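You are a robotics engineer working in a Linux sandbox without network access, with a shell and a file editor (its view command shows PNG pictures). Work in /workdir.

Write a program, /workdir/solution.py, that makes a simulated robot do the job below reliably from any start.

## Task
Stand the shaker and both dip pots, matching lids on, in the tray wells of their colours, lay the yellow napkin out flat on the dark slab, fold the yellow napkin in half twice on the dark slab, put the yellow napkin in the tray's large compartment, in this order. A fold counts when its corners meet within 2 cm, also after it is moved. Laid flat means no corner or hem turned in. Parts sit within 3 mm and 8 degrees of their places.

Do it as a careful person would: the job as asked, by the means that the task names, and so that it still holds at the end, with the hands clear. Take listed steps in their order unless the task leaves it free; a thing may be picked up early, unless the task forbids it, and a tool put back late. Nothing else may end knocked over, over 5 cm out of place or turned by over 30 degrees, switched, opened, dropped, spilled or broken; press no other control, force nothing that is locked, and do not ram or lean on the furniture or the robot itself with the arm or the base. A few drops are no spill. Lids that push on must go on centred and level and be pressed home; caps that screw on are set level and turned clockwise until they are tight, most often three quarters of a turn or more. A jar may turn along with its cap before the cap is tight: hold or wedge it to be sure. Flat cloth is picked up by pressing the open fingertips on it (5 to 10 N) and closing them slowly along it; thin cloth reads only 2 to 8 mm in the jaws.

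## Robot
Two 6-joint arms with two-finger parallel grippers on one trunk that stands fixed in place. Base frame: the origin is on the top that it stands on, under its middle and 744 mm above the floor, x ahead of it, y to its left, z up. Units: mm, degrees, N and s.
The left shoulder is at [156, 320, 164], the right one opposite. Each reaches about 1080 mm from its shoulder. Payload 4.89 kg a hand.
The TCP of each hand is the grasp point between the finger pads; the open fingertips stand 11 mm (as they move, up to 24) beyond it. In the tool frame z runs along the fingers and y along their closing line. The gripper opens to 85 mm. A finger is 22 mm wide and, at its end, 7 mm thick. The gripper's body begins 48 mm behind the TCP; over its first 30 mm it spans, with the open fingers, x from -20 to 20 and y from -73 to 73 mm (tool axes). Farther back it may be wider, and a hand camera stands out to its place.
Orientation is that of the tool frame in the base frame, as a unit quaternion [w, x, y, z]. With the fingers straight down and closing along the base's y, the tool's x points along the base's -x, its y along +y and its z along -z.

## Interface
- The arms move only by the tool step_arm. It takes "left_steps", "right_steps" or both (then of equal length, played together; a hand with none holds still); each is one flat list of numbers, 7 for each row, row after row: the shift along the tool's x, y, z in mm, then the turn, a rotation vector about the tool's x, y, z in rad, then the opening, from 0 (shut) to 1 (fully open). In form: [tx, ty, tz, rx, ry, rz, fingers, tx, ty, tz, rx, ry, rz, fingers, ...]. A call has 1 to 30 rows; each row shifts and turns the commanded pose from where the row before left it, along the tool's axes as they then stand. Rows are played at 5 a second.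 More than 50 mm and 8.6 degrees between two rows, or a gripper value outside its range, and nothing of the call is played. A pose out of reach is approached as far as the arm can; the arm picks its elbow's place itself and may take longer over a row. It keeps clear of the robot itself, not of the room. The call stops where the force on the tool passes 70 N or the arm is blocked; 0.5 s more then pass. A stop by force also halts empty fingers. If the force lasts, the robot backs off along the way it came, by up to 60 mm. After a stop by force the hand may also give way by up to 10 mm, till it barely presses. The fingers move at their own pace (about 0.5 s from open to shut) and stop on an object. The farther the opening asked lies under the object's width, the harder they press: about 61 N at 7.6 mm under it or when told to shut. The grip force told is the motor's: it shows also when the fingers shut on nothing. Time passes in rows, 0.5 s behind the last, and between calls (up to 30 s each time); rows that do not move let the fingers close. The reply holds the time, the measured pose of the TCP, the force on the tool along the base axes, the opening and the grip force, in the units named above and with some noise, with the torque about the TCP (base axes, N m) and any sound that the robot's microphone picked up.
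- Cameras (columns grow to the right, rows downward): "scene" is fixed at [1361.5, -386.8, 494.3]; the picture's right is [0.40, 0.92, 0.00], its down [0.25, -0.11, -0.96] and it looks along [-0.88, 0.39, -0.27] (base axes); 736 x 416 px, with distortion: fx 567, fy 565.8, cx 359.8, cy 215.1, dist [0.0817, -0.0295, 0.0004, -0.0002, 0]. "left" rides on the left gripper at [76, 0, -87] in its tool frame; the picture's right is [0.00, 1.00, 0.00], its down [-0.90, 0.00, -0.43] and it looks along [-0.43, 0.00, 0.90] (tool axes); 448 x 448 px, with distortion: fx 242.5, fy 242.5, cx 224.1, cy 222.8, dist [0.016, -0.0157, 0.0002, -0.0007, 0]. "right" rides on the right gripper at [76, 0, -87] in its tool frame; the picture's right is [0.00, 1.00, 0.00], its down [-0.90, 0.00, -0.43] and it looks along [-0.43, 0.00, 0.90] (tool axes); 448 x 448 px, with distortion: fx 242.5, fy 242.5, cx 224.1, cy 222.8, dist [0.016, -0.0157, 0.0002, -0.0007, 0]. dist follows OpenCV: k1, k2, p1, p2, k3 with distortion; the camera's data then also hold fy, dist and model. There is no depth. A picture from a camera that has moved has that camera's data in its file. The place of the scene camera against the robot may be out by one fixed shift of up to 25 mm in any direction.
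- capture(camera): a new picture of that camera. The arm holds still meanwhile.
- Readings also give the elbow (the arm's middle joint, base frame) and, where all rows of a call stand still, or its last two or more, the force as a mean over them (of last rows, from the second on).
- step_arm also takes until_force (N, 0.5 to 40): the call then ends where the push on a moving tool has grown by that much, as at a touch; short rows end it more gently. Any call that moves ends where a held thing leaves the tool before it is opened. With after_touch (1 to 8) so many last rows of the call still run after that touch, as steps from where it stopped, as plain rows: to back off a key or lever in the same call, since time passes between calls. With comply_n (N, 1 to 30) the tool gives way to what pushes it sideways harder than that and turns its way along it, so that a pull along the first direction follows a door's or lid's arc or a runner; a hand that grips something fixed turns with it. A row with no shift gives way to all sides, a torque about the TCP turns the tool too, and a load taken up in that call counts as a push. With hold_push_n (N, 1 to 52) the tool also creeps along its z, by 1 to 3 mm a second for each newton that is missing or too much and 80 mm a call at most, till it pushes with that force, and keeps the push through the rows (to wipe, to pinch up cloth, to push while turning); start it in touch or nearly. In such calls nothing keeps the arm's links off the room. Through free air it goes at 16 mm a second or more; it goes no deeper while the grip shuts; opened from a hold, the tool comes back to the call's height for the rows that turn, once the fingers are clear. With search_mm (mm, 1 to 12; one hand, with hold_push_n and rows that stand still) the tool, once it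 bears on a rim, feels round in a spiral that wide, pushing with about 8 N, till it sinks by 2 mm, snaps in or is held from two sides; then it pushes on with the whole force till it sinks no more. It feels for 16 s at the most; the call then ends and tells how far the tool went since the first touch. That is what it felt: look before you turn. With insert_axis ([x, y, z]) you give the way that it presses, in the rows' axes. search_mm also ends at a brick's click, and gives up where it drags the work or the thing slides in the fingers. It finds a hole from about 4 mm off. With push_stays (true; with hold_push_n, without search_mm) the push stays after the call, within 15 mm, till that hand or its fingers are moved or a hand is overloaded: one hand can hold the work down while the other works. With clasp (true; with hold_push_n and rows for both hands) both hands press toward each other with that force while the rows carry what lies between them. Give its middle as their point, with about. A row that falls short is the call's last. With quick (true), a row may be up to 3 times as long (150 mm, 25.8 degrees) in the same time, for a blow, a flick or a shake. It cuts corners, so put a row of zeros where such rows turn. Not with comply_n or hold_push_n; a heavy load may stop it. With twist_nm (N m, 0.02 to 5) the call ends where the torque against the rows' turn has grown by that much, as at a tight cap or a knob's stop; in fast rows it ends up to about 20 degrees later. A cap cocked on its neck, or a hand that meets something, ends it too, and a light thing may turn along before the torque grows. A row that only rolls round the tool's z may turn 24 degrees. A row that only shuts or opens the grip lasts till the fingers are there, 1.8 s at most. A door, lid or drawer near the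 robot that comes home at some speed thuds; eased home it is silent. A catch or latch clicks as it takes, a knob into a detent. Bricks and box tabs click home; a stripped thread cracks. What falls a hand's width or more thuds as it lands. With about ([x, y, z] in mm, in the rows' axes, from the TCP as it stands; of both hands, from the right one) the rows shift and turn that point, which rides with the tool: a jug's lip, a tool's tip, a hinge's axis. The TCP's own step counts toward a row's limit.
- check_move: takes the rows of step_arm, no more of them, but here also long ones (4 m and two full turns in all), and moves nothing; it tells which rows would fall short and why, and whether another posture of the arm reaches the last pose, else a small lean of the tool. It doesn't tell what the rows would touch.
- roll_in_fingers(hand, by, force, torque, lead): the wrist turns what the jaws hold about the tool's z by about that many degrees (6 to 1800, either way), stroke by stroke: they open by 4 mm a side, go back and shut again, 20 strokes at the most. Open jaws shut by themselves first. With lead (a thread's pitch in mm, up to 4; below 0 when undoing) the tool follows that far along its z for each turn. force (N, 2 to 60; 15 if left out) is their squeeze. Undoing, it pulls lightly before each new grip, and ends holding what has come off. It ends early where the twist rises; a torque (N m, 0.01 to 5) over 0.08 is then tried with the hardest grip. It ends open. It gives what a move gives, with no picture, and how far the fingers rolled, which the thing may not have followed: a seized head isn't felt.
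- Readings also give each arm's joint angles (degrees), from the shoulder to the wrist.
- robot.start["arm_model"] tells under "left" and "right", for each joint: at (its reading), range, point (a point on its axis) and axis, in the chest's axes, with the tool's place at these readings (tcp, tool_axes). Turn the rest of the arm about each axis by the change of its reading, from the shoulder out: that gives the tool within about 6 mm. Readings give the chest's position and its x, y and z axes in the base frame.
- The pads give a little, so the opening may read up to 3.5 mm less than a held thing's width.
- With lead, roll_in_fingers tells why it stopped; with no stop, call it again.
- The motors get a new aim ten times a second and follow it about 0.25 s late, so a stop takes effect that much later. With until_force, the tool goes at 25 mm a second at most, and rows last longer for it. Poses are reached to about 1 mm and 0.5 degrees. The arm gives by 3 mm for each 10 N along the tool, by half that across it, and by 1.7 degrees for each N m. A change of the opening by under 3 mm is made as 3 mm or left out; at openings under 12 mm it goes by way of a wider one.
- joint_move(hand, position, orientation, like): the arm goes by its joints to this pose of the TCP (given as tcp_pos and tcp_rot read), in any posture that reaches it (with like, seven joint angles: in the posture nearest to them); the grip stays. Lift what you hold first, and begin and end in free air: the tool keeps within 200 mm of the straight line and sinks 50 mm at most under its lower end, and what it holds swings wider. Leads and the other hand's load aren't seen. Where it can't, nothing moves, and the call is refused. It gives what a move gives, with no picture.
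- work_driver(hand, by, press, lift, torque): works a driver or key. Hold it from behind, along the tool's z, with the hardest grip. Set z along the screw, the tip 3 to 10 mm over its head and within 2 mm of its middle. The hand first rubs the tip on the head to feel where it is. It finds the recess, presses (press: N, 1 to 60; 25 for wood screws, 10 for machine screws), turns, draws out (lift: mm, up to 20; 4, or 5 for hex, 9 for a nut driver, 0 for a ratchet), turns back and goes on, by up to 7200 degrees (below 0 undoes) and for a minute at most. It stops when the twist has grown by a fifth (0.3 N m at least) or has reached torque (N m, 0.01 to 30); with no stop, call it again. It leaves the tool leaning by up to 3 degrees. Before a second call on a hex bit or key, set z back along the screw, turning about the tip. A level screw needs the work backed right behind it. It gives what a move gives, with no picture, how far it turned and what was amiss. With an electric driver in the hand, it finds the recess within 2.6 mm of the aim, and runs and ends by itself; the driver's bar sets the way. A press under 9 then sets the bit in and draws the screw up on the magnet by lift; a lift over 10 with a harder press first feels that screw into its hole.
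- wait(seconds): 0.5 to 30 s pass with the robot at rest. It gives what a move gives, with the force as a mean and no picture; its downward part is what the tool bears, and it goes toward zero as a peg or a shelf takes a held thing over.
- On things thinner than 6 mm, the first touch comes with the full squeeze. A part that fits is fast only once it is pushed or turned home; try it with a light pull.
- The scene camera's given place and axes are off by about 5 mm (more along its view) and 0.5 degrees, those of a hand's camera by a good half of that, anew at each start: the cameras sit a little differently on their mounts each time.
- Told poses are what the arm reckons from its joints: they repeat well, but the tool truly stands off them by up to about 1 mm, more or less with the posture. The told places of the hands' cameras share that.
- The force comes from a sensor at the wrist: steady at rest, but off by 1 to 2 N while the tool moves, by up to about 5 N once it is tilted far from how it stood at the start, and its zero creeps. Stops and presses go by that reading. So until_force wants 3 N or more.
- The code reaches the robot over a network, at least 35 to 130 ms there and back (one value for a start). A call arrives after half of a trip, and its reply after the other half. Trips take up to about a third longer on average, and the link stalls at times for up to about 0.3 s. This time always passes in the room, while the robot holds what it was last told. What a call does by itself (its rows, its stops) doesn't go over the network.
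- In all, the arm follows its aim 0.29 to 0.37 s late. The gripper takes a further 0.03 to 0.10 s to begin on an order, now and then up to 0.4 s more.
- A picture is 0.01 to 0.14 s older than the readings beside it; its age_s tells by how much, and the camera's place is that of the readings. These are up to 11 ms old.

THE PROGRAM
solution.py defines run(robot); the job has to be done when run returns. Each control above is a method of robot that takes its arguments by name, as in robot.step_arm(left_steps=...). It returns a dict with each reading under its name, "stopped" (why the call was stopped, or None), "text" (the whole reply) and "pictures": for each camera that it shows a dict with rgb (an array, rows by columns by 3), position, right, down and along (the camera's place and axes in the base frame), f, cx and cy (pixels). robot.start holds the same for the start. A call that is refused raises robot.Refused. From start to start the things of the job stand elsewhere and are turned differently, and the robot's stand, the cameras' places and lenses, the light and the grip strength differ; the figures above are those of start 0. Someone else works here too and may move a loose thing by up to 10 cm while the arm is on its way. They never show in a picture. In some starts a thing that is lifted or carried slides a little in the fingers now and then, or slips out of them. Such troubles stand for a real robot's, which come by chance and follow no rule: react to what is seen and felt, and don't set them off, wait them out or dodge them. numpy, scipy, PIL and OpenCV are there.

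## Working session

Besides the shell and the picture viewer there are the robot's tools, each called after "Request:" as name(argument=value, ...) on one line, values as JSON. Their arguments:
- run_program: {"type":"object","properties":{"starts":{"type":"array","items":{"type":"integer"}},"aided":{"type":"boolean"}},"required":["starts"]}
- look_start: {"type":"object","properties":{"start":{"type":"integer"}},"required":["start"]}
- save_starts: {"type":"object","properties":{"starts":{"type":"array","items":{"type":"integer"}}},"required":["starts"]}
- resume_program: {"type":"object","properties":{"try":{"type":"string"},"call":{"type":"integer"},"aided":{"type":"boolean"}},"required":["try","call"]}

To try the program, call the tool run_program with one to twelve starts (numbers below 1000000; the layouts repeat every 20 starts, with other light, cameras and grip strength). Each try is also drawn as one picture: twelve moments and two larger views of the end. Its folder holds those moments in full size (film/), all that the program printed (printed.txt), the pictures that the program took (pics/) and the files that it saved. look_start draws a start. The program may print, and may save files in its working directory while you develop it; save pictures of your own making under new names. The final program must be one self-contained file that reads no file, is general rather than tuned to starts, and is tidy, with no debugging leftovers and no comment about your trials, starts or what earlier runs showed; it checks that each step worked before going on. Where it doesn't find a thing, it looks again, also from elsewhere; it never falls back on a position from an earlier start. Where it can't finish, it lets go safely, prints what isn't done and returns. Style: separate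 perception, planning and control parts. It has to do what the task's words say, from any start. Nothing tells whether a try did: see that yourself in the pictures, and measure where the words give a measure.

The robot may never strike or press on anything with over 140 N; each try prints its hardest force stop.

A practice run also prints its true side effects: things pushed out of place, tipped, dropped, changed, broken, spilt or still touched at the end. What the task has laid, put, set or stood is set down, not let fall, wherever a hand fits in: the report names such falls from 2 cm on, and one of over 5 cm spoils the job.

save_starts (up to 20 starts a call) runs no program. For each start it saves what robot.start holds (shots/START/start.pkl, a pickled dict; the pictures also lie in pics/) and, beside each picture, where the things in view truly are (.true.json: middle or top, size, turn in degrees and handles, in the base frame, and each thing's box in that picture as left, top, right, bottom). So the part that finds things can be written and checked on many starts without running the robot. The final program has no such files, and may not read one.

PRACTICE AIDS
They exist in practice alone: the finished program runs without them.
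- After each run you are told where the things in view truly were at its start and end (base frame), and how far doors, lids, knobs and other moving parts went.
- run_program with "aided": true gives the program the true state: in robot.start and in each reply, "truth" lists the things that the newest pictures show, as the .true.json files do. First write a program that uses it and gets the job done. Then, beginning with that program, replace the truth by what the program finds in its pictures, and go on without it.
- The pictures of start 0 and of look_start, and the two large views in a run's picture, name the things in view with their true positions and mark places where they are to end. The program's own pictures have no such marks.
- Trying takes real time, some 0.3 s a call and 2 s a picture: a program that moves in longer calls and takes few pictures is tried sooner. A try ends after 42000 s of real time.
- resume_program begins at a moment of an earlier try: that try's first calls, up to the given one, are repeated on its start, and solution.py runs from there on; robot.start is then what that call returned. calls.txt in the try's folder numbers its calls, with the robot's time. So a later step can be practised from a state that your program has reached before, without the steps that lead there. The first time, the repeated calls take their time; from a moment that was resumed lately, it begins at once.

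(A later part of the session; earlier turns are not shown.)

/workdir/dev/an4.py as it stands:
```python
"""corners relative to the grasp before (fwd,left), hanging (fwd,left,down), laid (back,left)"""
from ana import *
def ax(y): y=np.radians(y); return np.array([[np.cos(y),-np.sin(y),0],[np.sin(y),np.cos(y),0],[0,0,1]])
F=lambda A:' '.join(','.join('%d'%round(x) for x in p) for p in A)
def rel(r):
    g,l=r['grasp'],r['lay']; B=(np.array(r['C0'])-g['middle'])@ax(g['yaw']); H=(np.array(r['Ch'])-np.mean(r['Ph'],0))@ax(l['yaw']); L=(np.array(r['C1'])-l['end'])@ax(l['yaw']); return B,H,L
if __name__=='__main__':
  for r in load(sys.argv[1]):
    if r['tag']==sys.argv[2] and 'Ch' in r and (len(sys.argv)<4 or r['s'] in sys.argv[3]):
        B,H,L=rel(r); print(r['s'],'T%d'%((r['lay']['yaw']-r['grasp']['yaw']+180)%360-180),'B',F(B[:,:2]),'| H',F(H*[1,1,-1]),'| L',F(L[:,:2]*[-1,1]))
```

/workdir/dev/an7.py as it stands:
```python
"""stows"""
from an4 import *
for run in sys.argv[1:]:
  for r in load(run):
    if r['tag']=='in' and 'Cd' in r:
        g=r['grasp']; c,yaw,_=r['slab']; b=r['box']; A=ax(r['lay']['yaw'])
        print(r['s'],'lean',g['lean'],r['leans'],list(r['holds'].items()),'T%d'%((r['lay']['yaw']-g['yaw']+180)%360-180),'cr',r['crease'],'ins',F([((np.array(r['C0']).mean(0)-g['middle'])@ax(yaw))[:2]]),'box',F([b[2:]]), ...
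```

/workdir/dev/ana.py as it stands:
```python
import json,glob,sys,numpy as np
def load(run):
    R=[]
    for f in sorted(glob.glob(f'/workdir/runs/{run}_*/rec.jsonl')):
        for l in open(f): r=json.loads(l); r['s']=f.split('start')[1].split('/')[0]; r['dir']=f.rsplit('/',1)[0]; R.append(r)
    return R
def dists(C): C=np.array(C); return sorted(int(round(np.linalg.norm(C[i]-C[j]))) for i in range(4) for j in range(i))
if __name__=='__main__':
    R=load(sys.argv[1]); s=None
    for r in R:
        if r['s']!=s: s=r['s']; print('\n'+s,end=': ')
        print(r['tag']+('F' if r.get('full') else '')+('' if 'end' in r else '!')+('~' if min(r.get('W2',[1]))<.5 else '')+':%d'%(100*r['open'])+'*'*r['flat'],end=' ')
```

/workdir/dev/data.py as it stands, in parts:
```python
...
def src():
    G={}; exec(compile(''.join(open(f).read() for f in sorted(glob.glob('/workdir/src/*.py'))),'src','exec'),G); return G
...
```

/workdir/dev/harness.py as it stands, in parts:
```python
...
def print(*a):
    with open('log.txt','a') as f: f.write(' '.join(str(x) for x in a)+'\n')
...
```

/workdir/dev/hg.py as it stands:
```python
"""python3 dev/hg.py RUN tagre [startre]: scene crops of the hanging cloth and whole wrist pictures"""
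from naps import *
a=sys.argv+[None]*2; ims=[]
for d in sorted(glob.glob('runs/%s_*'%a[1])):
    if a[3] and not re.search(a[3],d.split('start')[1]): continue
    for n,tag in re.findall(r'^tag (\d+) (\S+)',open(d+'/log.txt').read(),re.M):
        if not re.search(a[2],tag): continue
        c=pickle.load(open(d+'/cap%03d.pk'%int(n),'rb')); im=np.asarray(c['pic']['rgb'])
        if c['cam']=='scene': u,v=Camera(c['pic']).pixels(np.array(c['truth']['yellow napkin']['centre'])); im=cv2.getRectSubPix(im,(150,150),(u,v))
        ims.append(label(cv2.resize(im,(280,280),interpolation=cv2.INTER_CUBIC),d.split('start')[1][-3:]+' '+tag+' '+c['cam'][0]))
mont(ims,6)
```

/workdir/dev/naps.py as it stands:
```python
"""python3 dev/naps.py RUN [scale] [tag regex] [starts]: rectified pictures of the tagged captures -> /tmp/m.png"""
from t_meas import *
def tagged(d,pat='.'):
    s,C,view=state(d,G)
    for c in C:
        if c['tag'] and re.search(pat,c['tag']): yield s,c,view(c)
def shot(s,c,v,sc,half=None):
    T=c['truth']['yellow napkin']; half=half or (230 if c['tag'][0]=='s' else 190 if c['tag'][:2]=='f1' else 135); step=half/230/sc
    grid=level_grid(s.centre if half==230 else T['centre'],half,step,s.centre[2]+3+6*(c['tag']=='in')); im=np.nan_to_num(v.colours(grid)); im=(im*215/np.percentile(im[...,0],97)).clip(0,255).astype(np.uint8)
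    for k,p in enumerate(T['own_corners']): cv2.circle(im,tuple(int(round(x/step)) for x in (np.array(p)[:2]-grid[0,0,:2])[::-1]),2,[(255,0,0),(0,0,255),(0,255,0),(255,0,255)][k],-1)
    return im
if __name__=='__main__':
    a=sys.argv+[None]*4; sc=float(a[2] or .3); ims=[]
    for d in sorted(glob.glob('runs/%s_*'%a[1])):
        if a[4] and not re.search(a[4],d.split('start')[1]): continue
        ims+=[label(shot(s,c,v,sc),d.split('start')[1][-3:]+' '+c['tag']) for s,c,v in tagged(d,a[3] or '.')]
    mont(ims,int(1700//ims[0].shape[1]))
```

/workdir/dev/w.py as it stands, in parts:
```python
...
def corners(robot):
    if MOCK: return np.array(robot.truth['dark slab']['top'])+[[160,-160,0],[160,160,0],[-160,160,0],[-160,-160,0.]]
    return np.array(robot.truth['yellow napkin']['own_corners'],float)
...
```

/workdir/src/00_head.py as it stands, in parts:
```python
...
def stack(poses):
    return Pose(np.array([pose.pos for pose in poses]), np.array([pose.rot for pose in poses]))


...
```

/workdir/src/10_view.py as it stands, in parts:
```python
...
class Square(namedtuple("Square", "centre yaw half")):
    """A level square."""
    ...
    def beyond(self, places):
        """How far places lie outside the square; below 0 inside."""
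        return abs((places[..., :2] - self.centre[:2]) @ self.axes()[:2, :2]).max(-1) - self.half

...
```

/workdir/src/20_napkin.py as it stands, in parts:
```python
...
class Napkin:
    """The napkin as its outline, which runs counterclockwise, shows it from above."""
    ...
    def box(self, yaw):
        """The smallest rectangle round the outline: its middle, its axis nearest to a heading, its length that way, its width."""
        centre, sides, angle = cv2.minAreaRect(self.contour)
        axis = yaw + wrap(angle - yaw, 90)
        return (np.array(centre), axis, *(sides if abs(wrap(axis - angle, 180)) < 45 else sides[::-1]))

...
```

```bash
cd /workdir; for s in 1441 1619 1629 1488; do echo == $s; awk '/wpin/{p=1} p' runs/034_start$s/log.txt | grep -v cap | sed -n 4,17p | cut -c1-150; done; cd dev; python3 - <<'E'
from ana import *
for r in load('034'):
    if r['tag']=='in': print(r['s'],[dists(r[k])[-1] for k in('C0','Cr','Cd','Cp','C1') if k in r],r['leans'],r['grasp']['lean'],r['holds'])
E
```

```text
== 1441
  #563 t1037.1 step L [315.0, 452.9, 34.0] F[-0.2, 0.0, 0.8] w10.4 g0  
  #564 t1038.5 step L [315.0, 452.9, 31.7] F[-0.8, 0.0, 1.1] w10.4 g0  
  #565 t1039.8 step L [315.1, 452.8, 30.7] F[-1.3, -0.4, 1.2] w10.4 g0  
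  #566 t1041.2 step L [314.8, 452.6, 28.7] F[-1.3, 0.0, 1.0] w10.4 g0  
  #567 t1042.6 step L [314.7, 452.7, 27.8] F[-0.8, 0.1, 0.9] w10.4 g0  
  #568 t1044.0 step L [314.8, 452.7, 27.1] F[-1.7, 0.0, 4.4] w10.4 g0  
  #569 t1044.8 step L [316.9, 454.7, 31.9] F[1.5, -1.8, 16.2] w13.2 g9 stopped in row 1 (left hand): the force on the tool passed its limit at 336 N (
napkin: a move with the napkin stopped in row 1 (left hand): the force on the tool passed its limit at 336 N (the readings are from after the stop); t
  #570 t1048.2 step L [317.1, 455.1, 33.5] F[-0.9, -0.3, -0.2] w31.6 g0 R [440.8, -285.6, 366.4] F[-0.5, -0.5, 0.4] w84.8 g0  
  #571 t1049.6 step L [316.2, 454.5, 147.0] F[-1.0, 0.3, 0.0] w31.6 g0  
  #572 t1051.2 step L [316.2, 454.5, 147.2] F[-0.8, 0.3, -0.2] w84.8 g0 R [440.9, -285.6, 366.4] F[-0.6, -0.3, 0.5] w84.8 g0  
  #573 t1053.2 step L [364.6, 497.4, 230.2] F[-1.0, 0.3, 0.6] w84.8 g0  
  #575 t1056.0 step L [365.0, 497.4, 423.6] F[0.0, 0.4, -0.2] w84.8 g0  
  #577 t1058.6 step L [358.3, 399.7, 418.9] F[-0.7, 1.0, 0.5] w84.8 g0  
== 1619
  #434 t926.5 step L [310.7, 401.9, 28.3] F[-0.2, 1.1, 0.3] w9.1 g0  
  #435 t928.0 step L [310.6, 401.9, 27.4] F[0.3, 1.2, 0.5] w9.1 g0  
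  #436 t929.4 step L [310.8, 401.9, 25.4] F[0.6, 1.0, 0.5] w9.1 g0  
  #437 t930.8 step L [310.7, 402.0, 24.5] F[0.4, 0.9, 0.4] w9.1 g0  
  #438 t932.2 step L [310.5, 401.9, 22.9] F[-0.2, 0.8, 0.4] w9.1 g0  
  #439 t933.7 step L [310.5, 402.0, 21.8] F[0.1, 0.8, 0.6] w9.1 g0  
  #440 t935.1 step L [310.5, 402.0, 21.7] F[-1.8, 0.5, 7.0] w9.1 g0  
  #441 t936.5 step L [310.5, 402.0, 21.7] F[-1.6, 0.2, 7.2] w9.1 g0  
  #442 t938.0 step L [310.5, 402.0, 21.7] F[-0.9, 0.7, 3.8] w9.1 g0  
  #443 t939.4 step L [310.5, 402.0, 21.7] F[-0.8, 0.4, 4.1] w9.1 g0  
  #444 t940.3 step L [311.9, 402.0, 27.8] F[1.4, -0.9, 11.3] w16.1 g10 stopped in row 1 (left hand): the force on the tool passed its limit at 133 N (
napkin: a move with the napkin stopped in row 1 (left hand): the force on the tool passed its limit at 133 N (the readings are from after the stop); t
  #445 t942.5 step L [312.2, 402.7, 29.4] F[-0.3, 0.9, 0.4] w36.0 g0 R [494.1, -164.7, 415.4] F[0.4, 0.9, 0.1] w85.0 g0  
  #446 t944.0 step L [310.7, 402.5, 143.3] F[-0.3, 1.1, 0.1] w36.4 g0  
== 1629
  #377 t705.7 step L [259.1, 377.7, 28.0] F[-0.8, 0.0, 1.7] w10.5 g0  
  #378 t706.9 step L [259.3, 377.7, 26.2] F[-1.0, -0.2, 3.7] w10.5 g0  
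  #379 t708.2 step L [259.3, 377.7, 26.1] F[-1.3, -0.5, 3.8] w10.5 g0  
  #380 t709.4 step L [259.4, 377.7, 26.0] F[-1.5, -0.5, 4.7] w10.5 g0  
  #381 t710.7 step L [259.4, 377.7, 26.0] F[-1.2, -0.5, 4.7] w10.5 g0  
  #382 t712.0 step L [259.4, 377.7, 26.0] F[-1.2, -0.4, 4.5] w10.5 g0  
  #383 t713.2 step L [259.6, 377.7, 25.7] F[-2.7, -0.3, 7.3] w10.5 g0  
  #384 t714.5 step L [259.7, 377.7, 25.8] F[-2.8, -0.4, 5.8] w10.5 g0  
  #385 t716.3 step L [257.6, 369.8, 167.6] F[-0.9, 0.1, 0.8] w29.6 g0  
  #386 t717.8 step L [257.6, 369.8, 167.6] F[-1.5, 0.0, 0.9] w85.3 g0  
  #387 t719.5 step L [333.1, 417.7, 229.8] F[-1.0, -0.2, 1.2] w85.3 g0  
tag 67 in
> in open 0.26 top 16 D [3, 12, 12, 94, 95] vis [155, 153, 162, 156] [2, 4, 8, 10] 156
left ()
== 1488
  #547 t1065.7 step L [352.9, 388.2, 31.6] F[-0.8, -0.2, 0.5] w10.0 g0  
  #548 t1067.1 step L [352.9, 388.3, 30.7] F[-0.7, -0.2, 0.7] w10.0 g0  
  #549 t1068.5 step L [353.0, 388.3, 29.2] F[-1.2, -0.2, 2.9] w10.0 g0  
  #550 t1069.8 step L [352.9, 388.3, 29.2] F[-1.1, -0.3, 2.9] w10.0 g0  
  #551 t1071.2 step L [353.0, 388.3, 29.1] F[-1.2, -0.4, 4.0] w10.0 g0  
  #552 t1073.2 step L [350.6, 380.0, 172.5] F[-0.6, 0.0, -0.4] w30.4 g0  
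  #553 t1075.0 step L [350.6, 379.9, 172.2] F[-0.5, 0.0, -0.4] w85.2 g0  
  #554 t1076.8 step L [430.4, 432.3, 236.1] F[-1.1, -0.4, -0.7] w85.2 g0  
tag 121 in
> in open 0.27 top 19 D [4, 8, 11, 12, 14, 22] vis [172, 163, 163, 150] [8, 5, 6, 6] 162
left ()
real 1888
1441 [14, 12, 12, 13, 188] [0, 20] 55 {'left': [0, 90, 0]}
1488 [12, 13, 25, 23, 23] [0, 35] -55 {'left': [0, 90, 0]}
1505 [17, 16, 77, 75, 82] [0, 35] 40 {'left': [0, 90, 0]}
1532 [138, 144, 186, 186, 186] [0, 35] 55 {'left': [0, -90, 30]}
1547 [29, 25, 98, 100, 102] [20, 20] 55 {'left': [0, -90, 15]}
1582 [15, 15, 101, 104, 105] [0, 20] 55 {'left': [0, 90, 15]}
1619 [18, 22, 18, 21, 166] [0, 20] -55 {'left': [0, -90, 15]}
1629 [16, 15, 104, 106, 106] [0, 35] 55 {'left': [0, 90, 15]}
```

```bash
cd /workdir/dev; sed -i "s/'cr',r\['crease'\],//" an7.py; python3 an7.py 031 032 033 034 | cut -c1-200; cd ..; python3 dev/hg.py 034 '^(wdin|in|b)$' '1441|1488|1505|1547|1582|1629'
```

```text
781 lean 40 [0, 35] [('left', [0, 90, 0])] T-78 ins 15,27 box 166,158 -8 err 0,7 open 0.26 D 19 9
827 lean 40 [20, 20] [('left', [0, -90, 15])] T-5 ins 11,-74 box 202,168 -20 err -12,-30 open 0.27 D 26 138
892 lean 40 [0, 35] [('left', [0, 90, 0])] T-55 ins 16,74 box 164,164 2 err 1,-2 open 0.27 D 18 17
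939 lean 40 [0, 35] [('left', [0, 90, 0])] T-76 ins 18,46 box 169,169 -4 err 1,6 open 0.27 D 19 19
950 lean -40 [0, 35] [('left', [0, 90, 15])] T78 ins 16,76 box 166,162 0 err 2,1 open 0.26 D 17 12
1022 lean -55 [0, 20] [('left', [0, 90, 0])] T100 ins 15,-31 box 207,97 11 err -19,37 open 0.15 D 14 28
1146 lean -55 [0, 35] [('left', [0, 90, -15])] T96 ins 6,-30 box 265,153 -17 err -63,38 open 0.25 D 24 263
1163 lean 55 [0, 35] [('left', [0, -90, 0])] T-6 ins 20,-31 box 178,114 5 err -12,-28 open 0.17 D 21 21
960 lean 55 [0, 35] [('left', [0, 90, 15])] T-27 ins 19,-32 box 219,162 0 err 1,-30 open 0.23 D 16 15
1283 lean 55 [0, 35] [('left', [0, -90, 15])] T-6 ins 27,-77 box 167,164 -3 err -1,2 open 0.26 D 15 10
1437 lean 55 [20, 20] [('left', [0, 90, 0])] T19 ins 17,-77 box 167,158 0 err -3,-4 open 0.26 D 14 14
1441 lean 55 [0, 20] [('left', [0, 90, 0])] T-78 ins 23,78 box 203,483 12 err 27,210 open 0.15 D 14 188
1488 lean -55 [0, 35] [('left', [0, 90, 0])] T76 ins 26,76 box 165,173 1 err -2,2 open 0.27 D 12 23
1505 lean 40 [0, 35] [('left', [0, 90, 0])] T-4 ins 16,80 box 174,165 2 err 3,1 open 0.26 D 17 82
1532 lean 55 [0, 35] [('left', [0, -90, 30])] T34 ins -9,66 box 188,139 1 err -21,-3 open 0.25 D 138 186
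1547 lean 55 [20, 20] [('left', [0, -90, 15])] T-5 ins 19,-75 box 160,158 -3 err -3,5 open 0.25 D 29 102
1582 lean 55 [0, 20] [('left', [0, 90, 15])] T-78 ins 13,78 box 163,165 4 err -5,0 open 0.25 D 15 105
1619 lean -55 [0, 20] [('left', [0, -90, 15])] T-76 ins 25,-75 box 199,142 -42 err 27,-135 open 0.25 D 18 166
1629 lean 55 [0, 35] [('left', [0, 90, 15])] T-95 ins 22,78 box 159,166 0 err -5,1 open 0.26 D 16 106
```

View /tmp/m.png

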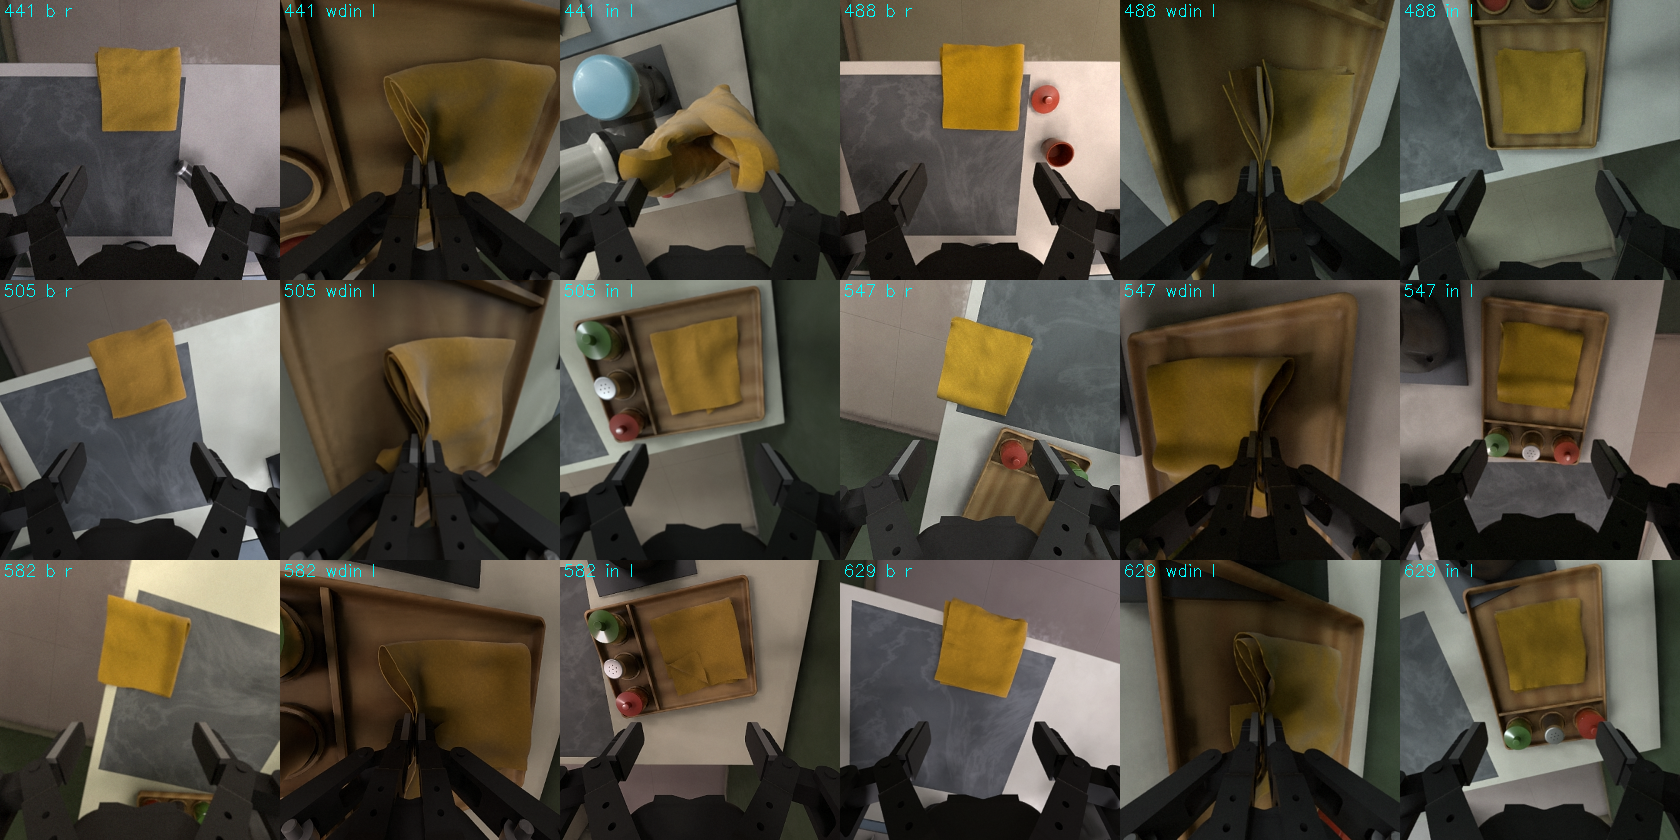

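```bash
cd /workdir; grep -n -A12 "def stowing" dev/old/src8/45_drape.py dev/old/src9/45_drape.py | cut -d- -f3- | cut -c1-170; grep -h -A3 "class Stow" dev/old/src8/45_drape.py dev/old/src9/45_drape.py; python3 dev/hg.py 032 '^(wdin|in|wrin)$' '1022|1146|1163|960'
```

```text
dev/old/src8/45_drape.py:230:    def stowing(self, box, crease):
        """The move that takes the folded napkin next to its loose corners and lays it in the tray."""
        (centre, yaw, length, width), compartment = box, self.site.tray.compartment
        aside, hang = crease * (self.CORNER_INSET - width / 2), length - self.OVERHANG
        middle = self._on_brink(centre + aside * heading(yaw + 90), yaw)
        options = [(Grasp(middle, self.site.slab.yaw + 90 - 90 * face, 0, FULL_OPENING, hang, lean=face * lean),
                    Lay(compartment.centre + turn(UP, way) @ [hang - length / 2, face * aside, 0], way, compartment.centre, 0))
                   for face, lean, way in itertools.product((1, -1), self.SCOOP_LEANS, compartment.yaw + np.arange(0, 360, 90))]
        return self._choose_among(Stow, options)

    def _on_brink(self, place, yaw):
        """Where the line from a place along a heading crosses the table's front edge."""
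        slab = self.site.slab

dev/old/src9/45_drape.py:241:    def stowing(self, sheet):
        """The move that takes the folded napkin next to its loose corners and lays it in the tray."""
        (centre, yaw, _), hang = self.site.tray.compartment, sheet.length - self.OVERHANG
        aside = sheet.crease * (self.CORNER_INSET - sheet.width / 2)
        middle = self._on_brink(sheet.centre + aside * heading(sheet.yaw + 90), sheet.yaw)
        return self._choose_among(Stow, [
            (grasp, Lay(centre + turn(UP, way) @ [hang - sheet.length / 2, face * aside, 0], way, centre, 0))
            for face in (1, -1) for grasp in self._scoops(middle, face, 0, hang) for way in yaw + np.arange(0, 360, 90)])

    def by_the_brink(self, sheet, step):
        """The move of a step that begins at the table's edge, or else the slide that takes the sheet there."""
        return self.sticks_out(sheet) and step(sheet) or self.sliding(sheet, step)

class Stow(Drape):
    LIFT, CRUISE, BRUSH, DIP, DRAG = 230, 100, 50, 24, 10
    LEANS, AWAY = ((0, 35), (0, 20), (20, 20), (0, 0)), (30, 22)

--
class Stow(Drape):
    LIFT, CRUISE, BRUSH, DIP, DRAG = 230, 100, 50, 24, 10
    LEANS, AWAY = ((0, 35), (0, 20), (20, 20), (0, 0)), (30, 22)
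```

View /tmp/m.png

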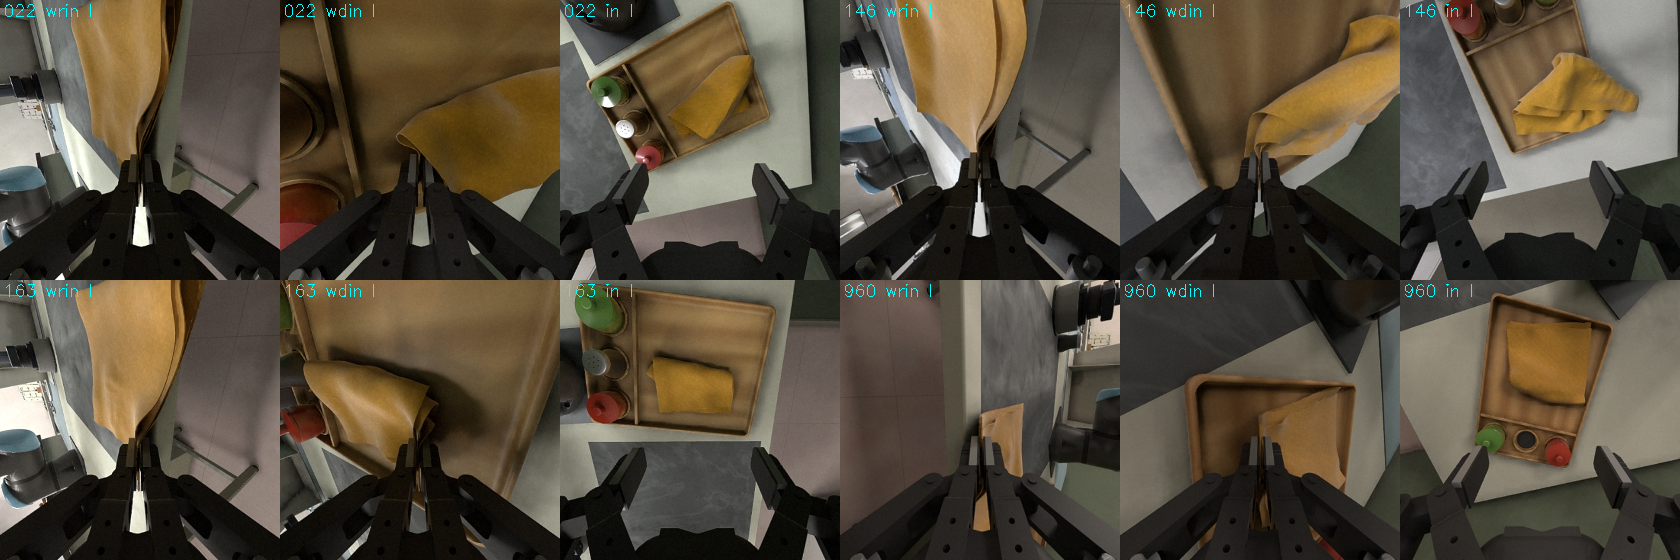

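```bash
cd /workdir; cat dev/naps2.py; python3 dev/naps2.py 034 0.5 '^(s|sh|sm|f1|a|sl)$' 3:11 '1655|1671|1532'; cp /tmp/m.png /tmp/m1.png;  python3 dev/naps2.py 034 0.5 '^(s|sh|sm|f1|a|sl)$' 3:8 '1576|1547|1460'; for s in 1655 1671 1576 1547 1460; do echo $s; grep '^> \(sh\|a\|sm\|s\) ' runs/034_start$s/log.txt | cut -c1-110 | sed -n 3,8p; done
```

```text
"""python3 dev/naps2.py RUN scale tagregex a:b [startregex]"""
import itertools
from naps import *
a=sys.argv+[None]; sc=float(a[2]); ims=[]; lo,hi=map(int,a[4].split(':'))
for d in sorted(glob.glob('runs/%s_*'%a[1])):
    if a[5] and not re.search(a[5],d.split('start')[1]): continue
    ims+=[label(shot(s,c,v,sc),d.split('start')[1][-3:]+' '+c['tag']+' %d'%(100*c['truth']['yellow napkin']['lies_open'])) for s,c,v in itertools.islice(tagged(d,a[3]),lo,hi)]
mont(ims,int(1700//ims[0].shape[1]))
1655
> sh open 0.96 top 4 D [314, 321, 322, 325] vis [316, 316, 313, 321] [8, 0, 3, 2] 318
> sh open 0.99 top 7 D [290, 297, 314, 324] vis [321, 312, 323, 318] [1, 1, 1, 27] 319
> sh open 0.98 top 7 D [291, 297, 321, 324] vis [321, 322, 311, 321] [3, -2, 24, 3] 319
> sh open 1.0 top 10 D [292, 299, 324, 327] vis [322, 315, 317, 325] [1, 26, -1, 3] 321
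> sh open 1.0 top 16 D [303, 303, 318, 326] vis [323, 321, 315, 322] [26, -1, 0, 2] 321
> sh open 0.99 top 8 D [297, 298, 311, 326] vis [321, 307, 319, 326] [0, -1, 0, 24] 319
1671
> sh open 0.97 top 6 D [309, 321, 326, 327] vis [314, 313, 310, 319] [8, 0, 1, 2] 315
> sh open 0.98 top 8 D [309, 311, 314, 327] vis [313, 313, 317, 320] [0, 13, 2, 0] 316
> s open 0.98 top 9 D [309, 311, 315, 326] vis [318, 312, 317, 315] [-1, 11, 2, 0] 317
> sm open 0.97 top 21 D [305, 314, 315, 326] vis [319, 305, 312, 311] [-1, 5, 6, 1] 313
> sm open 0.93 top 35 D [304, 306, 309, 326] vis [316, 294, 311, 289] [-1, 1, 1, 1] 304
> sm open 0.87 top 55 D [284, 291, 305, 327] vis [315, 281, 309, 268] [-1, 4, 5, 0] 294
1576
> sh open 0.98 top 5 D [316, 324, 324, 327] vis [317, 312, 313, 325] [4, 0, 2, 2] 318
> sm open 0.98 top 11 D [315, 323, 324, 327] vis [316, 320, 312, 314] [4, 1, 0, 2] 317
> a open 0.45 top 39 D [7, 9] vis [155, 262, 163, 309] [-3, 4, 4, 41] 209
> s open 0.36 top 37 D [78, 87] vis [303, 135, 262, 150] [53, 0, 7, 9] 188
> s open 0.42 top 42 D [17] vis [157, 290, 173, 243] [38, 3, 4, 2] 203
> s open 0.56 top 36 D [78] vis [317, 161, 312, 199] [9, 12, 10, 14] 238
1547
> sh open 0.96 top 15 D [288, 319, 322, 323] vis [320, 302, 317, 318] [5, 3, 10, 0] 316
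> sm open 0.95 top 26 D [288, 317, 323, 323] vis [323, 303, 313, 317] [5, 4, 12, 3] 314
> a open 0.5 top 14 D [2, 19] vis [317, 157, 314, 157] [2, 3, 3, 8] 222
1460
> sh open 0.93 top 14 D [311, 314, 319, 323] vis [318, 311, 309, 313] [2, 1, 2, 3] 314
> sm open 0.96 top 11 D [309, 315, 318, 326] vis [320, 306, 302, 317] [2, 0, 5, 7] 312
> a open 0.5 top 19 D [2, 13] vis [150, 317, 154, 320] [3, 0, 2, 6] 221
> a open 0.5 top 21 D [3, 13] vis [150, 318, 154, 321] [4, 0, 2, 4] 221
> a open 0.51 top 22 D [3, 13] vis [150, 317, 154, 322] [3, 0, 2, 5] 221
> a open 0.49 top 23 D [4, 13] vis [150, 316, 155, 318] [3, 1, 3, 4] 220
```

View /tmp/m1.png

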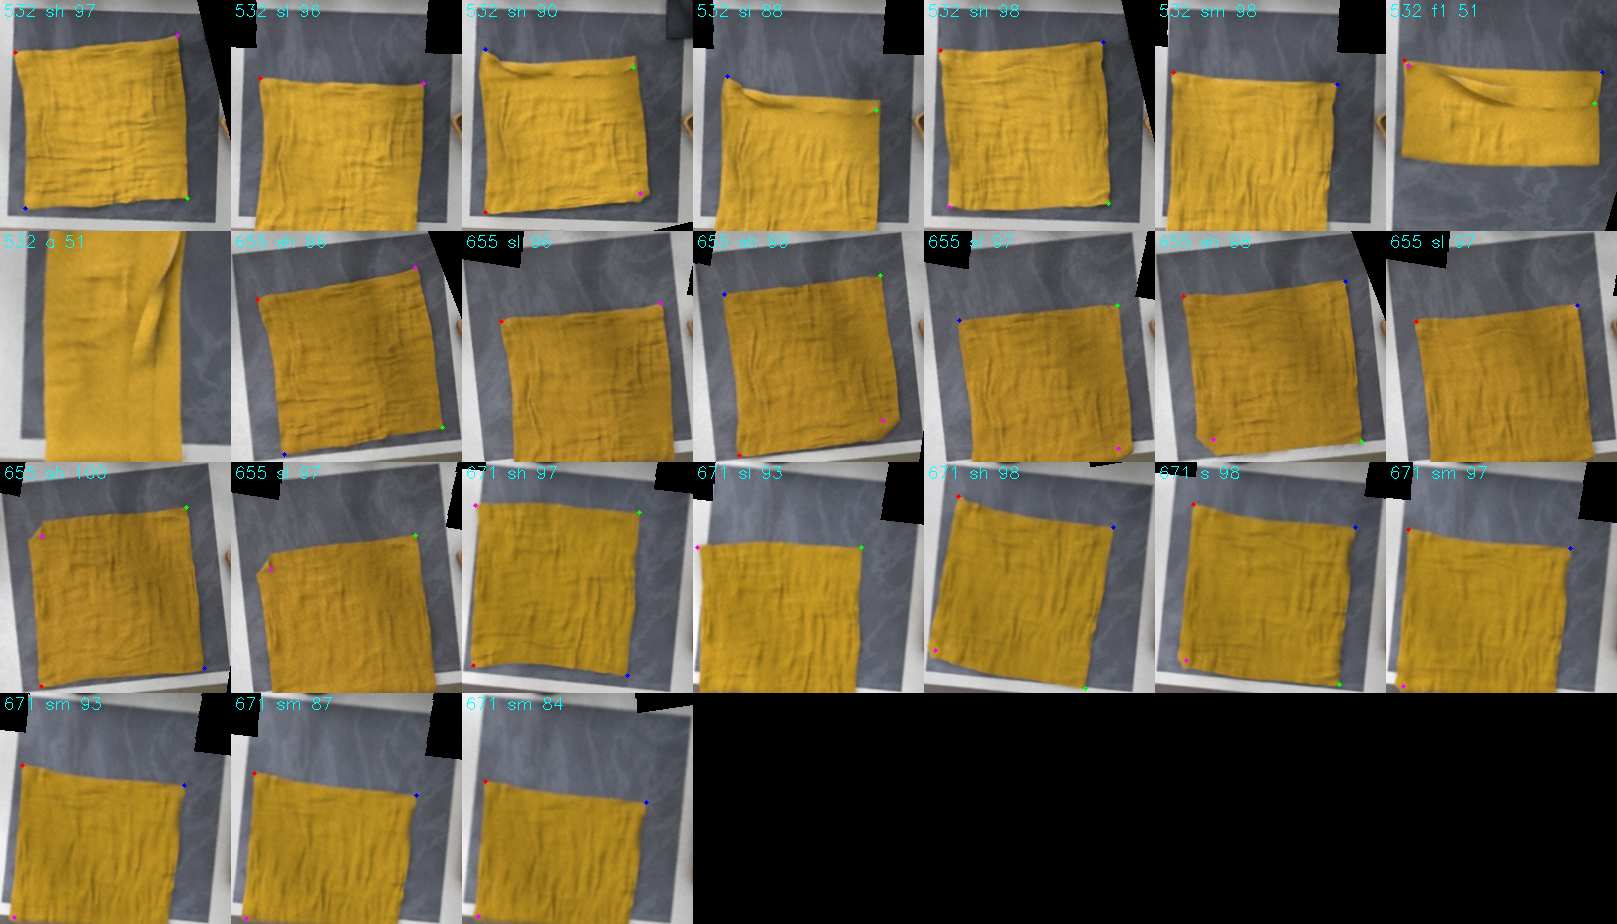

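View /tmp/m.png

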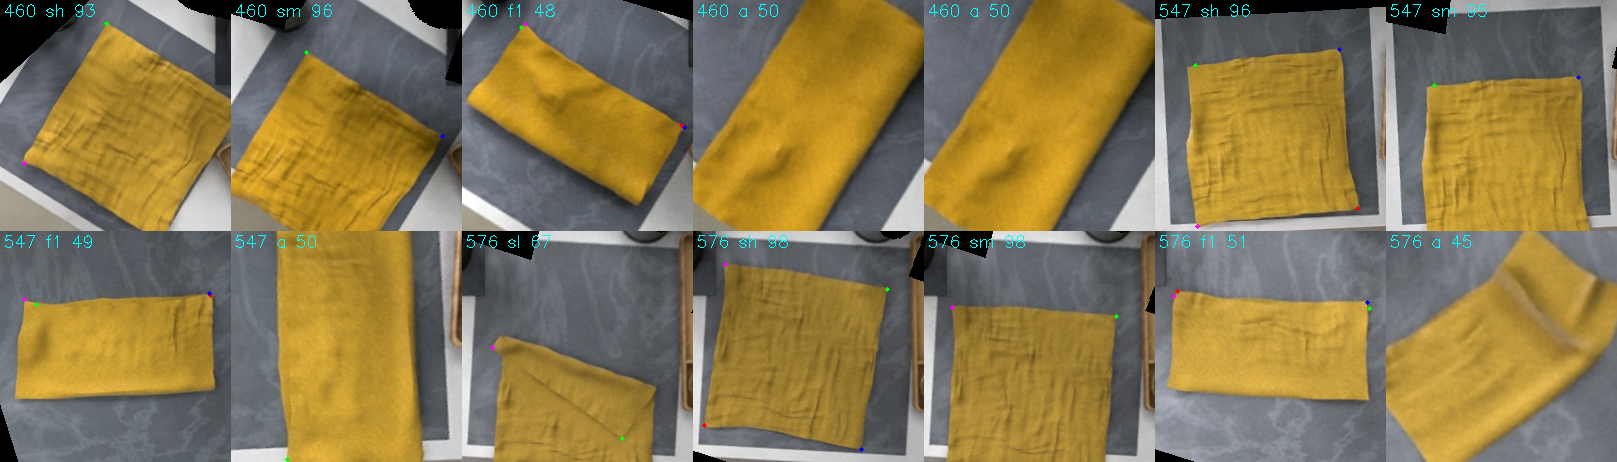

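```bash
cd /workdir; awk '/^> f1 /{p=1} p' runs/034_start1576/log.txt | grep -v cap | head -22 | tail -9| cut -c1-250; cd dev; python3 - <<'E'
from ana import *
for r in load('034'):
    if r['tag'] in('f1','f2') and 'Cd' in r: print(r['s'],r['tag'],r['leans'],r['grasp']['lean'],[dists(r[k])[:2] if r['tag']=='f1' else dists(r[k])[-1] for k in('Cd','Cp','C1') if k in r])
E
cd ..; python3 dev/hg.py 034 '^(wrsh|wdsh|wpsh|sh|sl)$' '1505|1547'; python3 - <<'E'
import cv2; im=cv2.imread('/tmp/m.png'); import numpy as np; cv2.imwrite('/tmp/m.png',np.vstack([im[:280],im[560:]]))
E
```

```text
  #347 t710.7 step L [336.4, -40.3, 22.1] F[0.4, 0.3, 5.2] w9.2 g0 R [322.1, -270.3, 22.6] F[0.1, -0.2, 0.4] w9.2 g0  
  #348 t712.1 step L [336.4, -40.1, 22.1] F[0.3, -1.3, 7.9] w9.2 g0 R [322.3, -270.2, 22.3] F[0.1, 0.0, 5.1] w9.2 g0  
  #349 t713.4 step L [336.4, -40.1, 22.1] F[0.8, -1.6, 7.8] w9.2 g0 R [322.4, -270.2, 22.1] F[-1.4, 0.0, 9.4] w9.2 g1  
  #350 t714.8 step L [336.5, -40.3, 22.1] F[0.1, 0.1, 6.2] w9.2 g0 R [322.4, -270.2, 22.1] F[-1.4, 0.2, 10.4] w9.2 g0  
  #351 t716.2 step L [336.5, -40.3, 22.1] F[0.1, 0.1, 5.6] w9.2 g1 R [322.4, -270.2, 22.4] F[-0.3, 0.2, 1.1] w9.2 g0  
  #352 t723.0 step L [278.1, -36.5, 22.0] F[2.7, 0.7, 7.1] w9.7 g0 R [454.0, -177.8, 22.3] F[0.2, -0.4, -0.6] w9.2 g0  
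  #353 t727.5 step L [248.9, -60.1, 21.8] F[1.8, 0.5, 8.6] w9.2 g0 R [474.4, -72.0, 22.6] F[-0.2, 0.0, -1.0] w9.2 g0  
tag 61 wda
  #355 t729.8 step L [247.5, -59.4, 164.9] F[0.1, -0.3, -0.2] w9.2 g0 R [474.0, -72.0, 165.4] F[0.6, 0.1, -1.0] w9.2 g0  
1441 f1 [0, 25] -55 [[25, 40], [7, 10], [9, 11]]
1441 f2 [0, 40] -55 [33, 14, 13]
1460 f1 [-20, -10] -55 [[40, 54], [15, 19], [7, 13]]
1488 f1 [0, 40] -55 [[30, 34], [4, 5], [5, 5]]
1488 f2 [0, 40] -55 [36, 12, 12]
1505 f1 [-10, 0] -55 [[18, 40], [14, 16], [12, 16]]
1505 f2 [0, 25] -55 [39, 17, 16]
1532 f1 [0, 25] -55 [[23, 33], [24, 52], [16, 53]]
1532 f2 [0, 40] -55 [144, 144, 144]
1547 f1 [0, 40] -55 [[30, 31], [4, 19], [4, 20]]
1547 f2 [0, 10] -55 [28, 25, 26]
1576 f1 [-10, 0] -55 [[29, 36], [12, 13], [12, 12]]
1582 f1 [0, 25] -55 [[34, 37], [9, 16], [9, 10]]
1582 f2 [0, 10] -55 [35, 15, 15]
1619 f1 [0, 25] -55 [[31, 45], [6, 7], [6, 7]]
1619 f2 [0, 40] -55 [30, 17, 16]
1629 f1 [0, 25] -55 [[29, 41], [10, 10], [8, 9]]
1629 f2 [0, 40] -55 [34, 14, 15]
```

View /tmp/m.png

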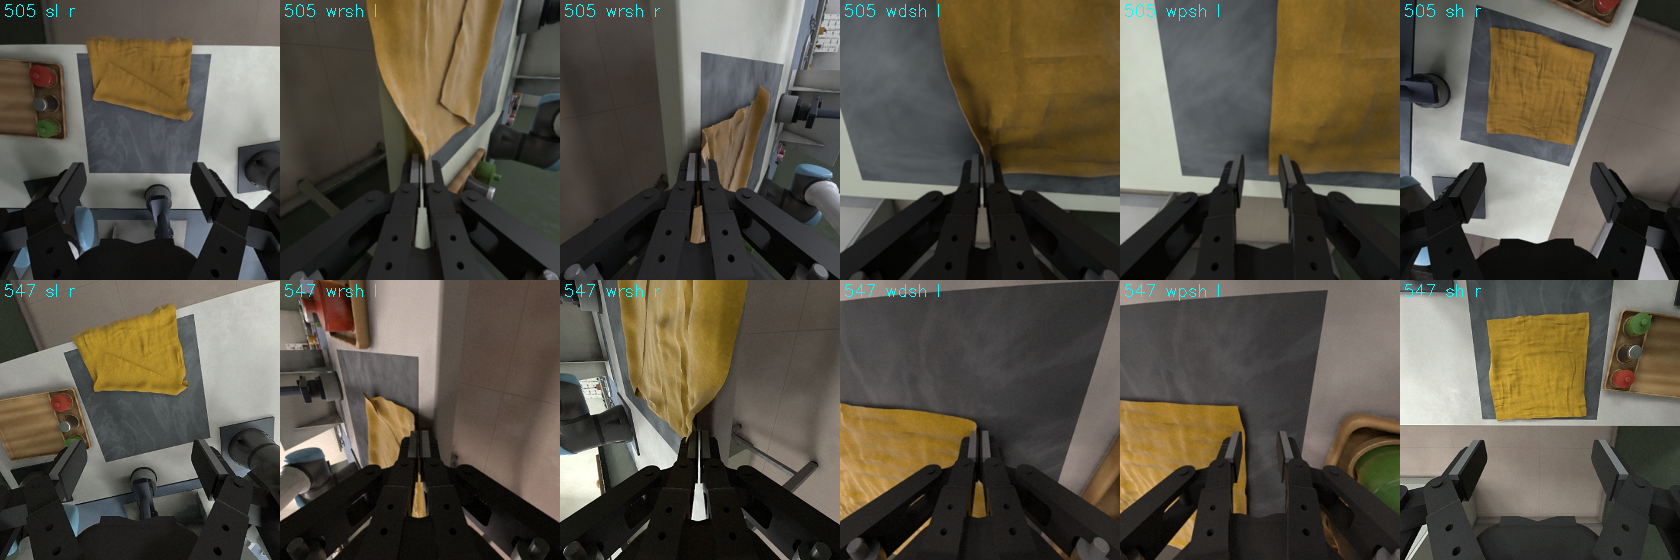

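```bash
cd /workdir/dev; cat ana.py; python3 - <<'E'
from ana import *
import collections
o=collections.defaultdict(list)
for r in load('034'):
    if r.get('kind')=='Slide' and 'Fd' in r: o[r['tag'],r['var']['press']]+=['/'.join('%.0f'%f[2] for f in r['Fd'])]
for k in o: print(k,*o[k])
from data import *
globals().update(src())
for run in('032','033','034'):
  seen=collections.Counter()
  for r in load(run):
    if r['tag']=='sh' and 'outline' in r and r['open']>.88:
        seen[r['s']]+=1
        if seen[r['s']]>2: continue
        O=np.array(r['outline']); O=np.stack([O,(O+np.roll(O,-1,0))/2],1).reshape(-1,2); n=Napkin(O); Q=n.corners(); sd=np.linalg.norm(Q-np.roll(Q,1,0),axis=1); C=np.array(r['C1']); sl=Square(np.array(r['slab'][0]),*r['slab'][1:])
        # true corner error against best square
        S=np.array([[1,-1],[1,1],[-1,1],[-1,-1.]])*162; X=C[:,:2]-C[:,:2].mean(0); U,_,V=np.linalg.svd(S.T@X); E=np.linalg.norm(S@U@V-X,axis=1)
        print(r['s'],r['open'],dists(C)[0],'J%d'%r['judged'],'ratio %.3f depth %d fill %.3f quad %.3f side %.0f bey %d'%(sd.min()/sd.max(),-min(map(n.depth,Q)),n.area/max(n.box(0)[2:])**2,n.area/cv2.contourArea(Q.astype(np.float32)),n.area**.5,sl.beyond(O).max()),'E',E.round().astype(int),'z',(C[:,2]-C[:,2].min()).round().astype(int),r['leans'])
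E
```

```text
import json,glob,sys,numpy as np
def load(run):
    R=[]
    for f in sorted(glob.glob(f'/workdir/runs/{run}_*/rec.jsonl')):
        for l in open(f): r=json.loads(l); r['s']=f.split('start')[1].split('/')[0]; r['dir']=f.rsplit('/',1)[0]; R.append(r)
    return R
def dists(C): C=np.array(C); return sorted(int(round(np.linalg.norm(C[i]-C[j]))) for i in range(4) for j in range(i))
if __name__=='__main__':
    R=load(sys.argv[1]); s=None
    for r in R:
        if r['s']!=s: s=r['s']; print('\n'+s,end=': ')
        print(r['tag']+('F' if r.get('full') else '')+('' if 'end' in r else '!')+('~' if min(r.get('W2',[1]))<.5 else '')+':%d'%(100*r['open'])+'*'*r['flat'],end=' ')
('sl', 4.5) 3/6 6/3 3/3 4/4 3/3 4/4 3/7 5/4 9 3/4
('sm', 4.5) 3/3 5/6 3/4 4/4 6/5 5/5
('a', 4.5) 11/3 4/0 0/3 -0/5 0/5 4/6 4/4 2/5 2/3
('b', 4.5) 8 7 10 9 8 11
('sl', 6.5) 6 8/6 6/6 5/5 5/-1 5/10 5/7 6/5 7/8 8/6 6/7 6/5 9/6 7/8 7/7 8/4 6/7 5/4 8/7
('sm', 6.5) 6/6 6/6 8/10 6/4 6/6 5/6 5/7 6/6
('a', 6.5) 4/8 6/5 9/-1 10/5
('b', 6.5) 10 8 7
1022 0.96 315 J1 ratio 0.973 depth 4 fill 0.927 quad 1.003 side 315 bey -18 E [7 3 3 4] z [0 3 0 9] [0, 15]
1146 0.95 310 J1 ratio 0.963 depth 10 fill 0.937 quad 1.000 side 314 bey -19 E [7 9 6 3] z [0 0 0 1] [0, 30]
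960 0.98 319 J1 ratio 0.975 depth 4 fill 0.936 quad 1.008 side 320 bey -1 E [3 3 1 2] z [0 0 0 2] [0, 15]
996 0.94 308 J1 ratio 0.940 depth 4 fill 0.936 quad 1.003 side 314 bey -6 E [11  9  8  8] z [ 0 18  0  2] [0, 30]
1200 0.98 317 J1 ratio 0.980 depth 6 fill 0.927 quad 1.005 side 320 bey -1 E [3 4 2 2] z [0 0 0 1] [0, 15]
1225 0.98 318 J1 ratio 0.972 depth 6 fill 0.914 quad 1.006 side 318 bey -4 E [3 4 3 2] z [0 5 1 0] [0, 30]
1241 0.97 317 J1 ratio 0.971 depth 4 fill 0.955 quad 1.003 side 318 bey -6 E [5 1 3 3] z [0 9 1 0] [0, 15]
1241 0.91 300 J0 ratio 0.822 depth 16 fill 0.865 quad 0.989 side 306 bey -10 E [ 6 17 13 13] z [ 0 10  8  5] [0, 15]
1262 0.94 311 J1 ratio 0.962 depth 5 fill 0.944 quad 1.005 side 312 bey -11 E [7 5 5 7] z [ 0  2  0 19] [0, 30]
1262 0.95 304 J0 ratio 0.952 depth 16 fill 0.931 quad 0.996 side 312 bey -5 E [ 9 13  9 11] z [0 5 4 0] [0, 15]
1283 0.95 265 J0 ratio 0.968 depth 33 fill 0.941 quad 0.990 side 314 bey -10 E [22 18 10 48] z [0 9 1 1] [0, 30]
1307 0.98 306 J1 ratio 0.969 depth 8 fill 0.940 quad 1.006 side 318 bey -2 E [ 5  9  5 18] z [0 6 0 0] [0, 30]
1328 0.94 304 J0 ratio 0.979 depth 9 fill 0.884 quad 0.996 side 313 bey -4 E [ 1 22  4 20] z [ 1 14  0 21] [0, 15]
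1328 0.95 303 J0 ratio 0.966 depth 10 fill 0.890 quad 0.996 side 313 bey 47 E [ 2 20  5 22] z [ 0 14  4 26] [0, 15]
1350 0.96 284 J0 ratio 0.969 depth 29 fill 0.936 quad 0.999 side 317 bey -6 E [14 16 12 43] z [0 9 1 2] [0, 30]
1350 0.99 307 J0 ratio 0.958 depth 21 fill 0.939 quad 0.998 side 318 bey 2 E [ 6  7  4 17] z [ 0  0  0 29] [0, 15]
1372 0.98 318 J1 ratio 0.970 depth 5 fill 0.923 quad 1.006 side 320 bey -5 E [5 1 2 4] z [0 0 0 1] [0, 15]
1372 0.95 305 J1 ratio 0.955 depth 9 fill 0.920 quad 1.006 side 317 bey -13 E [11 12  5  8] z [6 1 0 0] [0, 30]
1395 0.97 317 J1 ratio 0.951 depth 5 fill 0.951 quad 1.008 side 319 bey -12 E [4 3 2 2] z [0 0 0 2] [0, 15]
1395 0.94 294 J1 ratio 0.979 depth 12 fill 0.907 quad 0.990 side 313 bey 1 E [ 9 19  2 26] z [1 1 0 7] [0, 30]
1416 0.97 316 J1 ratio 0.958 depth 5 fill 0.940 quad 1.005 side 319 bey -10 E [4 4 1 1] z [0 0 0 2] [0, 30]
1416 0.93 291 J0 ratio 0.800 depth 9 fill 0.890 quad 1.001 side 310 bey -11 E [13 33 13  8] z [0 0 0 2] [0, 30]
1437 0.94 310 J1 ratio 0.945 depth 6 fill 0.942 quad 1.005 side 312 bey -8 E [10  6  5  6] z [0 9 1 0] [0, 30]
1437 0.94 302 J1 ratio 0.961 depth 10 fill 0.927 quad 0.996 side 313 bey 0 E [ 5 10 10 14] z [1 0 2 6] [0, 30]
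1441 0.96 313 J1 ratio 0.969 depth 4 fill 0.956 quad 1.003 side 317 bey -34 E [6 5 6 2] z [4 2 0 0] [0, 30]
1460 0.93 312 J1 ratio 0.975 depth 3 fill 0.942 quad 1.006 side 314 bey -1 E [8 6 3 5] z [0 0 0 7] [-20, -10]
1460 0.92 306 J1 ratio 0.963 depth 8 fill 0.930 quad 1.001 side 311 bey -1 E [ 8 12  6  7] z [0 0 6 0] [-20, -10]
1488 0.97 319 J1 ratio 0.965 depth 4 fill 0.955 quad 1.003 side 315 bey -1 E [4 2 2 2] z [0 0 0 1] [0, 30]
1505 0.96 291 J0 ratio 0.928 depth 16 fill 0.914 quad 1.003 side 315 bey -15 E [ 9 12 22  6] z [0 0 0 0] [0, 0]
1505 0.97 310 J1 ratio 0.970 depth 10 fill 0.943 quad 1.005 side 319 bey -7 E [2 6 8 3] z [ 0  8 15  0] [0, 30]
1532 0.97 313 J0 ratio 0.966 depth 6 fill 0.886 quad 1.012 side 317 bey -5 E [8 5 2 3] z [0 0 0 0] [0, 30]
1532 0.9 254 J0 ratio 0.888 depth 11 fill 0.856 quad 1.014 side 304 bey -8 E [ 8 13 40 34] z [ 0  7 17  0] [0, 15]
1547 0.96 289 J1 ratio 0.944 depth 10 fill 0.916 quad 1.007 side 316 bey 3 E [ 8 14 22  4] z [0 0 0 0] [0, 15]
1576 0.98 317 J1 ratio 0.960 depth 4 fill 0.924 quad 1.008 side 318 bey -11 E [4 4 2 2] z [0 0 0 1] [0, 30]
1582 0.97 313 J1 ratio 0.968 depth 7 fill 0.911 quad 1.008 side 317 bey -6 E [4 7 2 3] z [ 0  0  1 11] [0, 30]
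1619 0.98 316 J1 ratio 0.967 depth 4 fill 0.933 quad 1.006 side 319 bey -11 E [5 4 1 2] z [0 0 0 2] [0, 30]
1629 0.98 316 J1 ratio 0.966 depth 5 fill 0.919 quad 1.006 side 318 bey -18 E [6 3 2 3] z [0 0 0 1] [0, 15]
1655 0.96 314 J0 ratio 0.976 depth 9 fill 0.902 quad 1.004 side 318 bey -9 E [6 4 3 2] z [0 0 0 1] [0, 15]
1655 0.99 290 J0 ratio 0.966 depth 26 fill 0.925 quad 0.999 side 319 bey -4 E [11 16 10 35] z [0 3 0 1] [0, 30]
1671 0.97 310 J0 ratio 0.973 depth 8 fill 0.905 quad 1.007 side 315 bey 1 E [8 7 1 2] z [0 0 0 0] [0, 30]
1671 0.98 309 J0 ratio 0.977 depth 13 fill 0.923 quad 1.001 side 316 bey 1 E [ 2 10  7 16] z [0 2 0 0] [0, 15]
```

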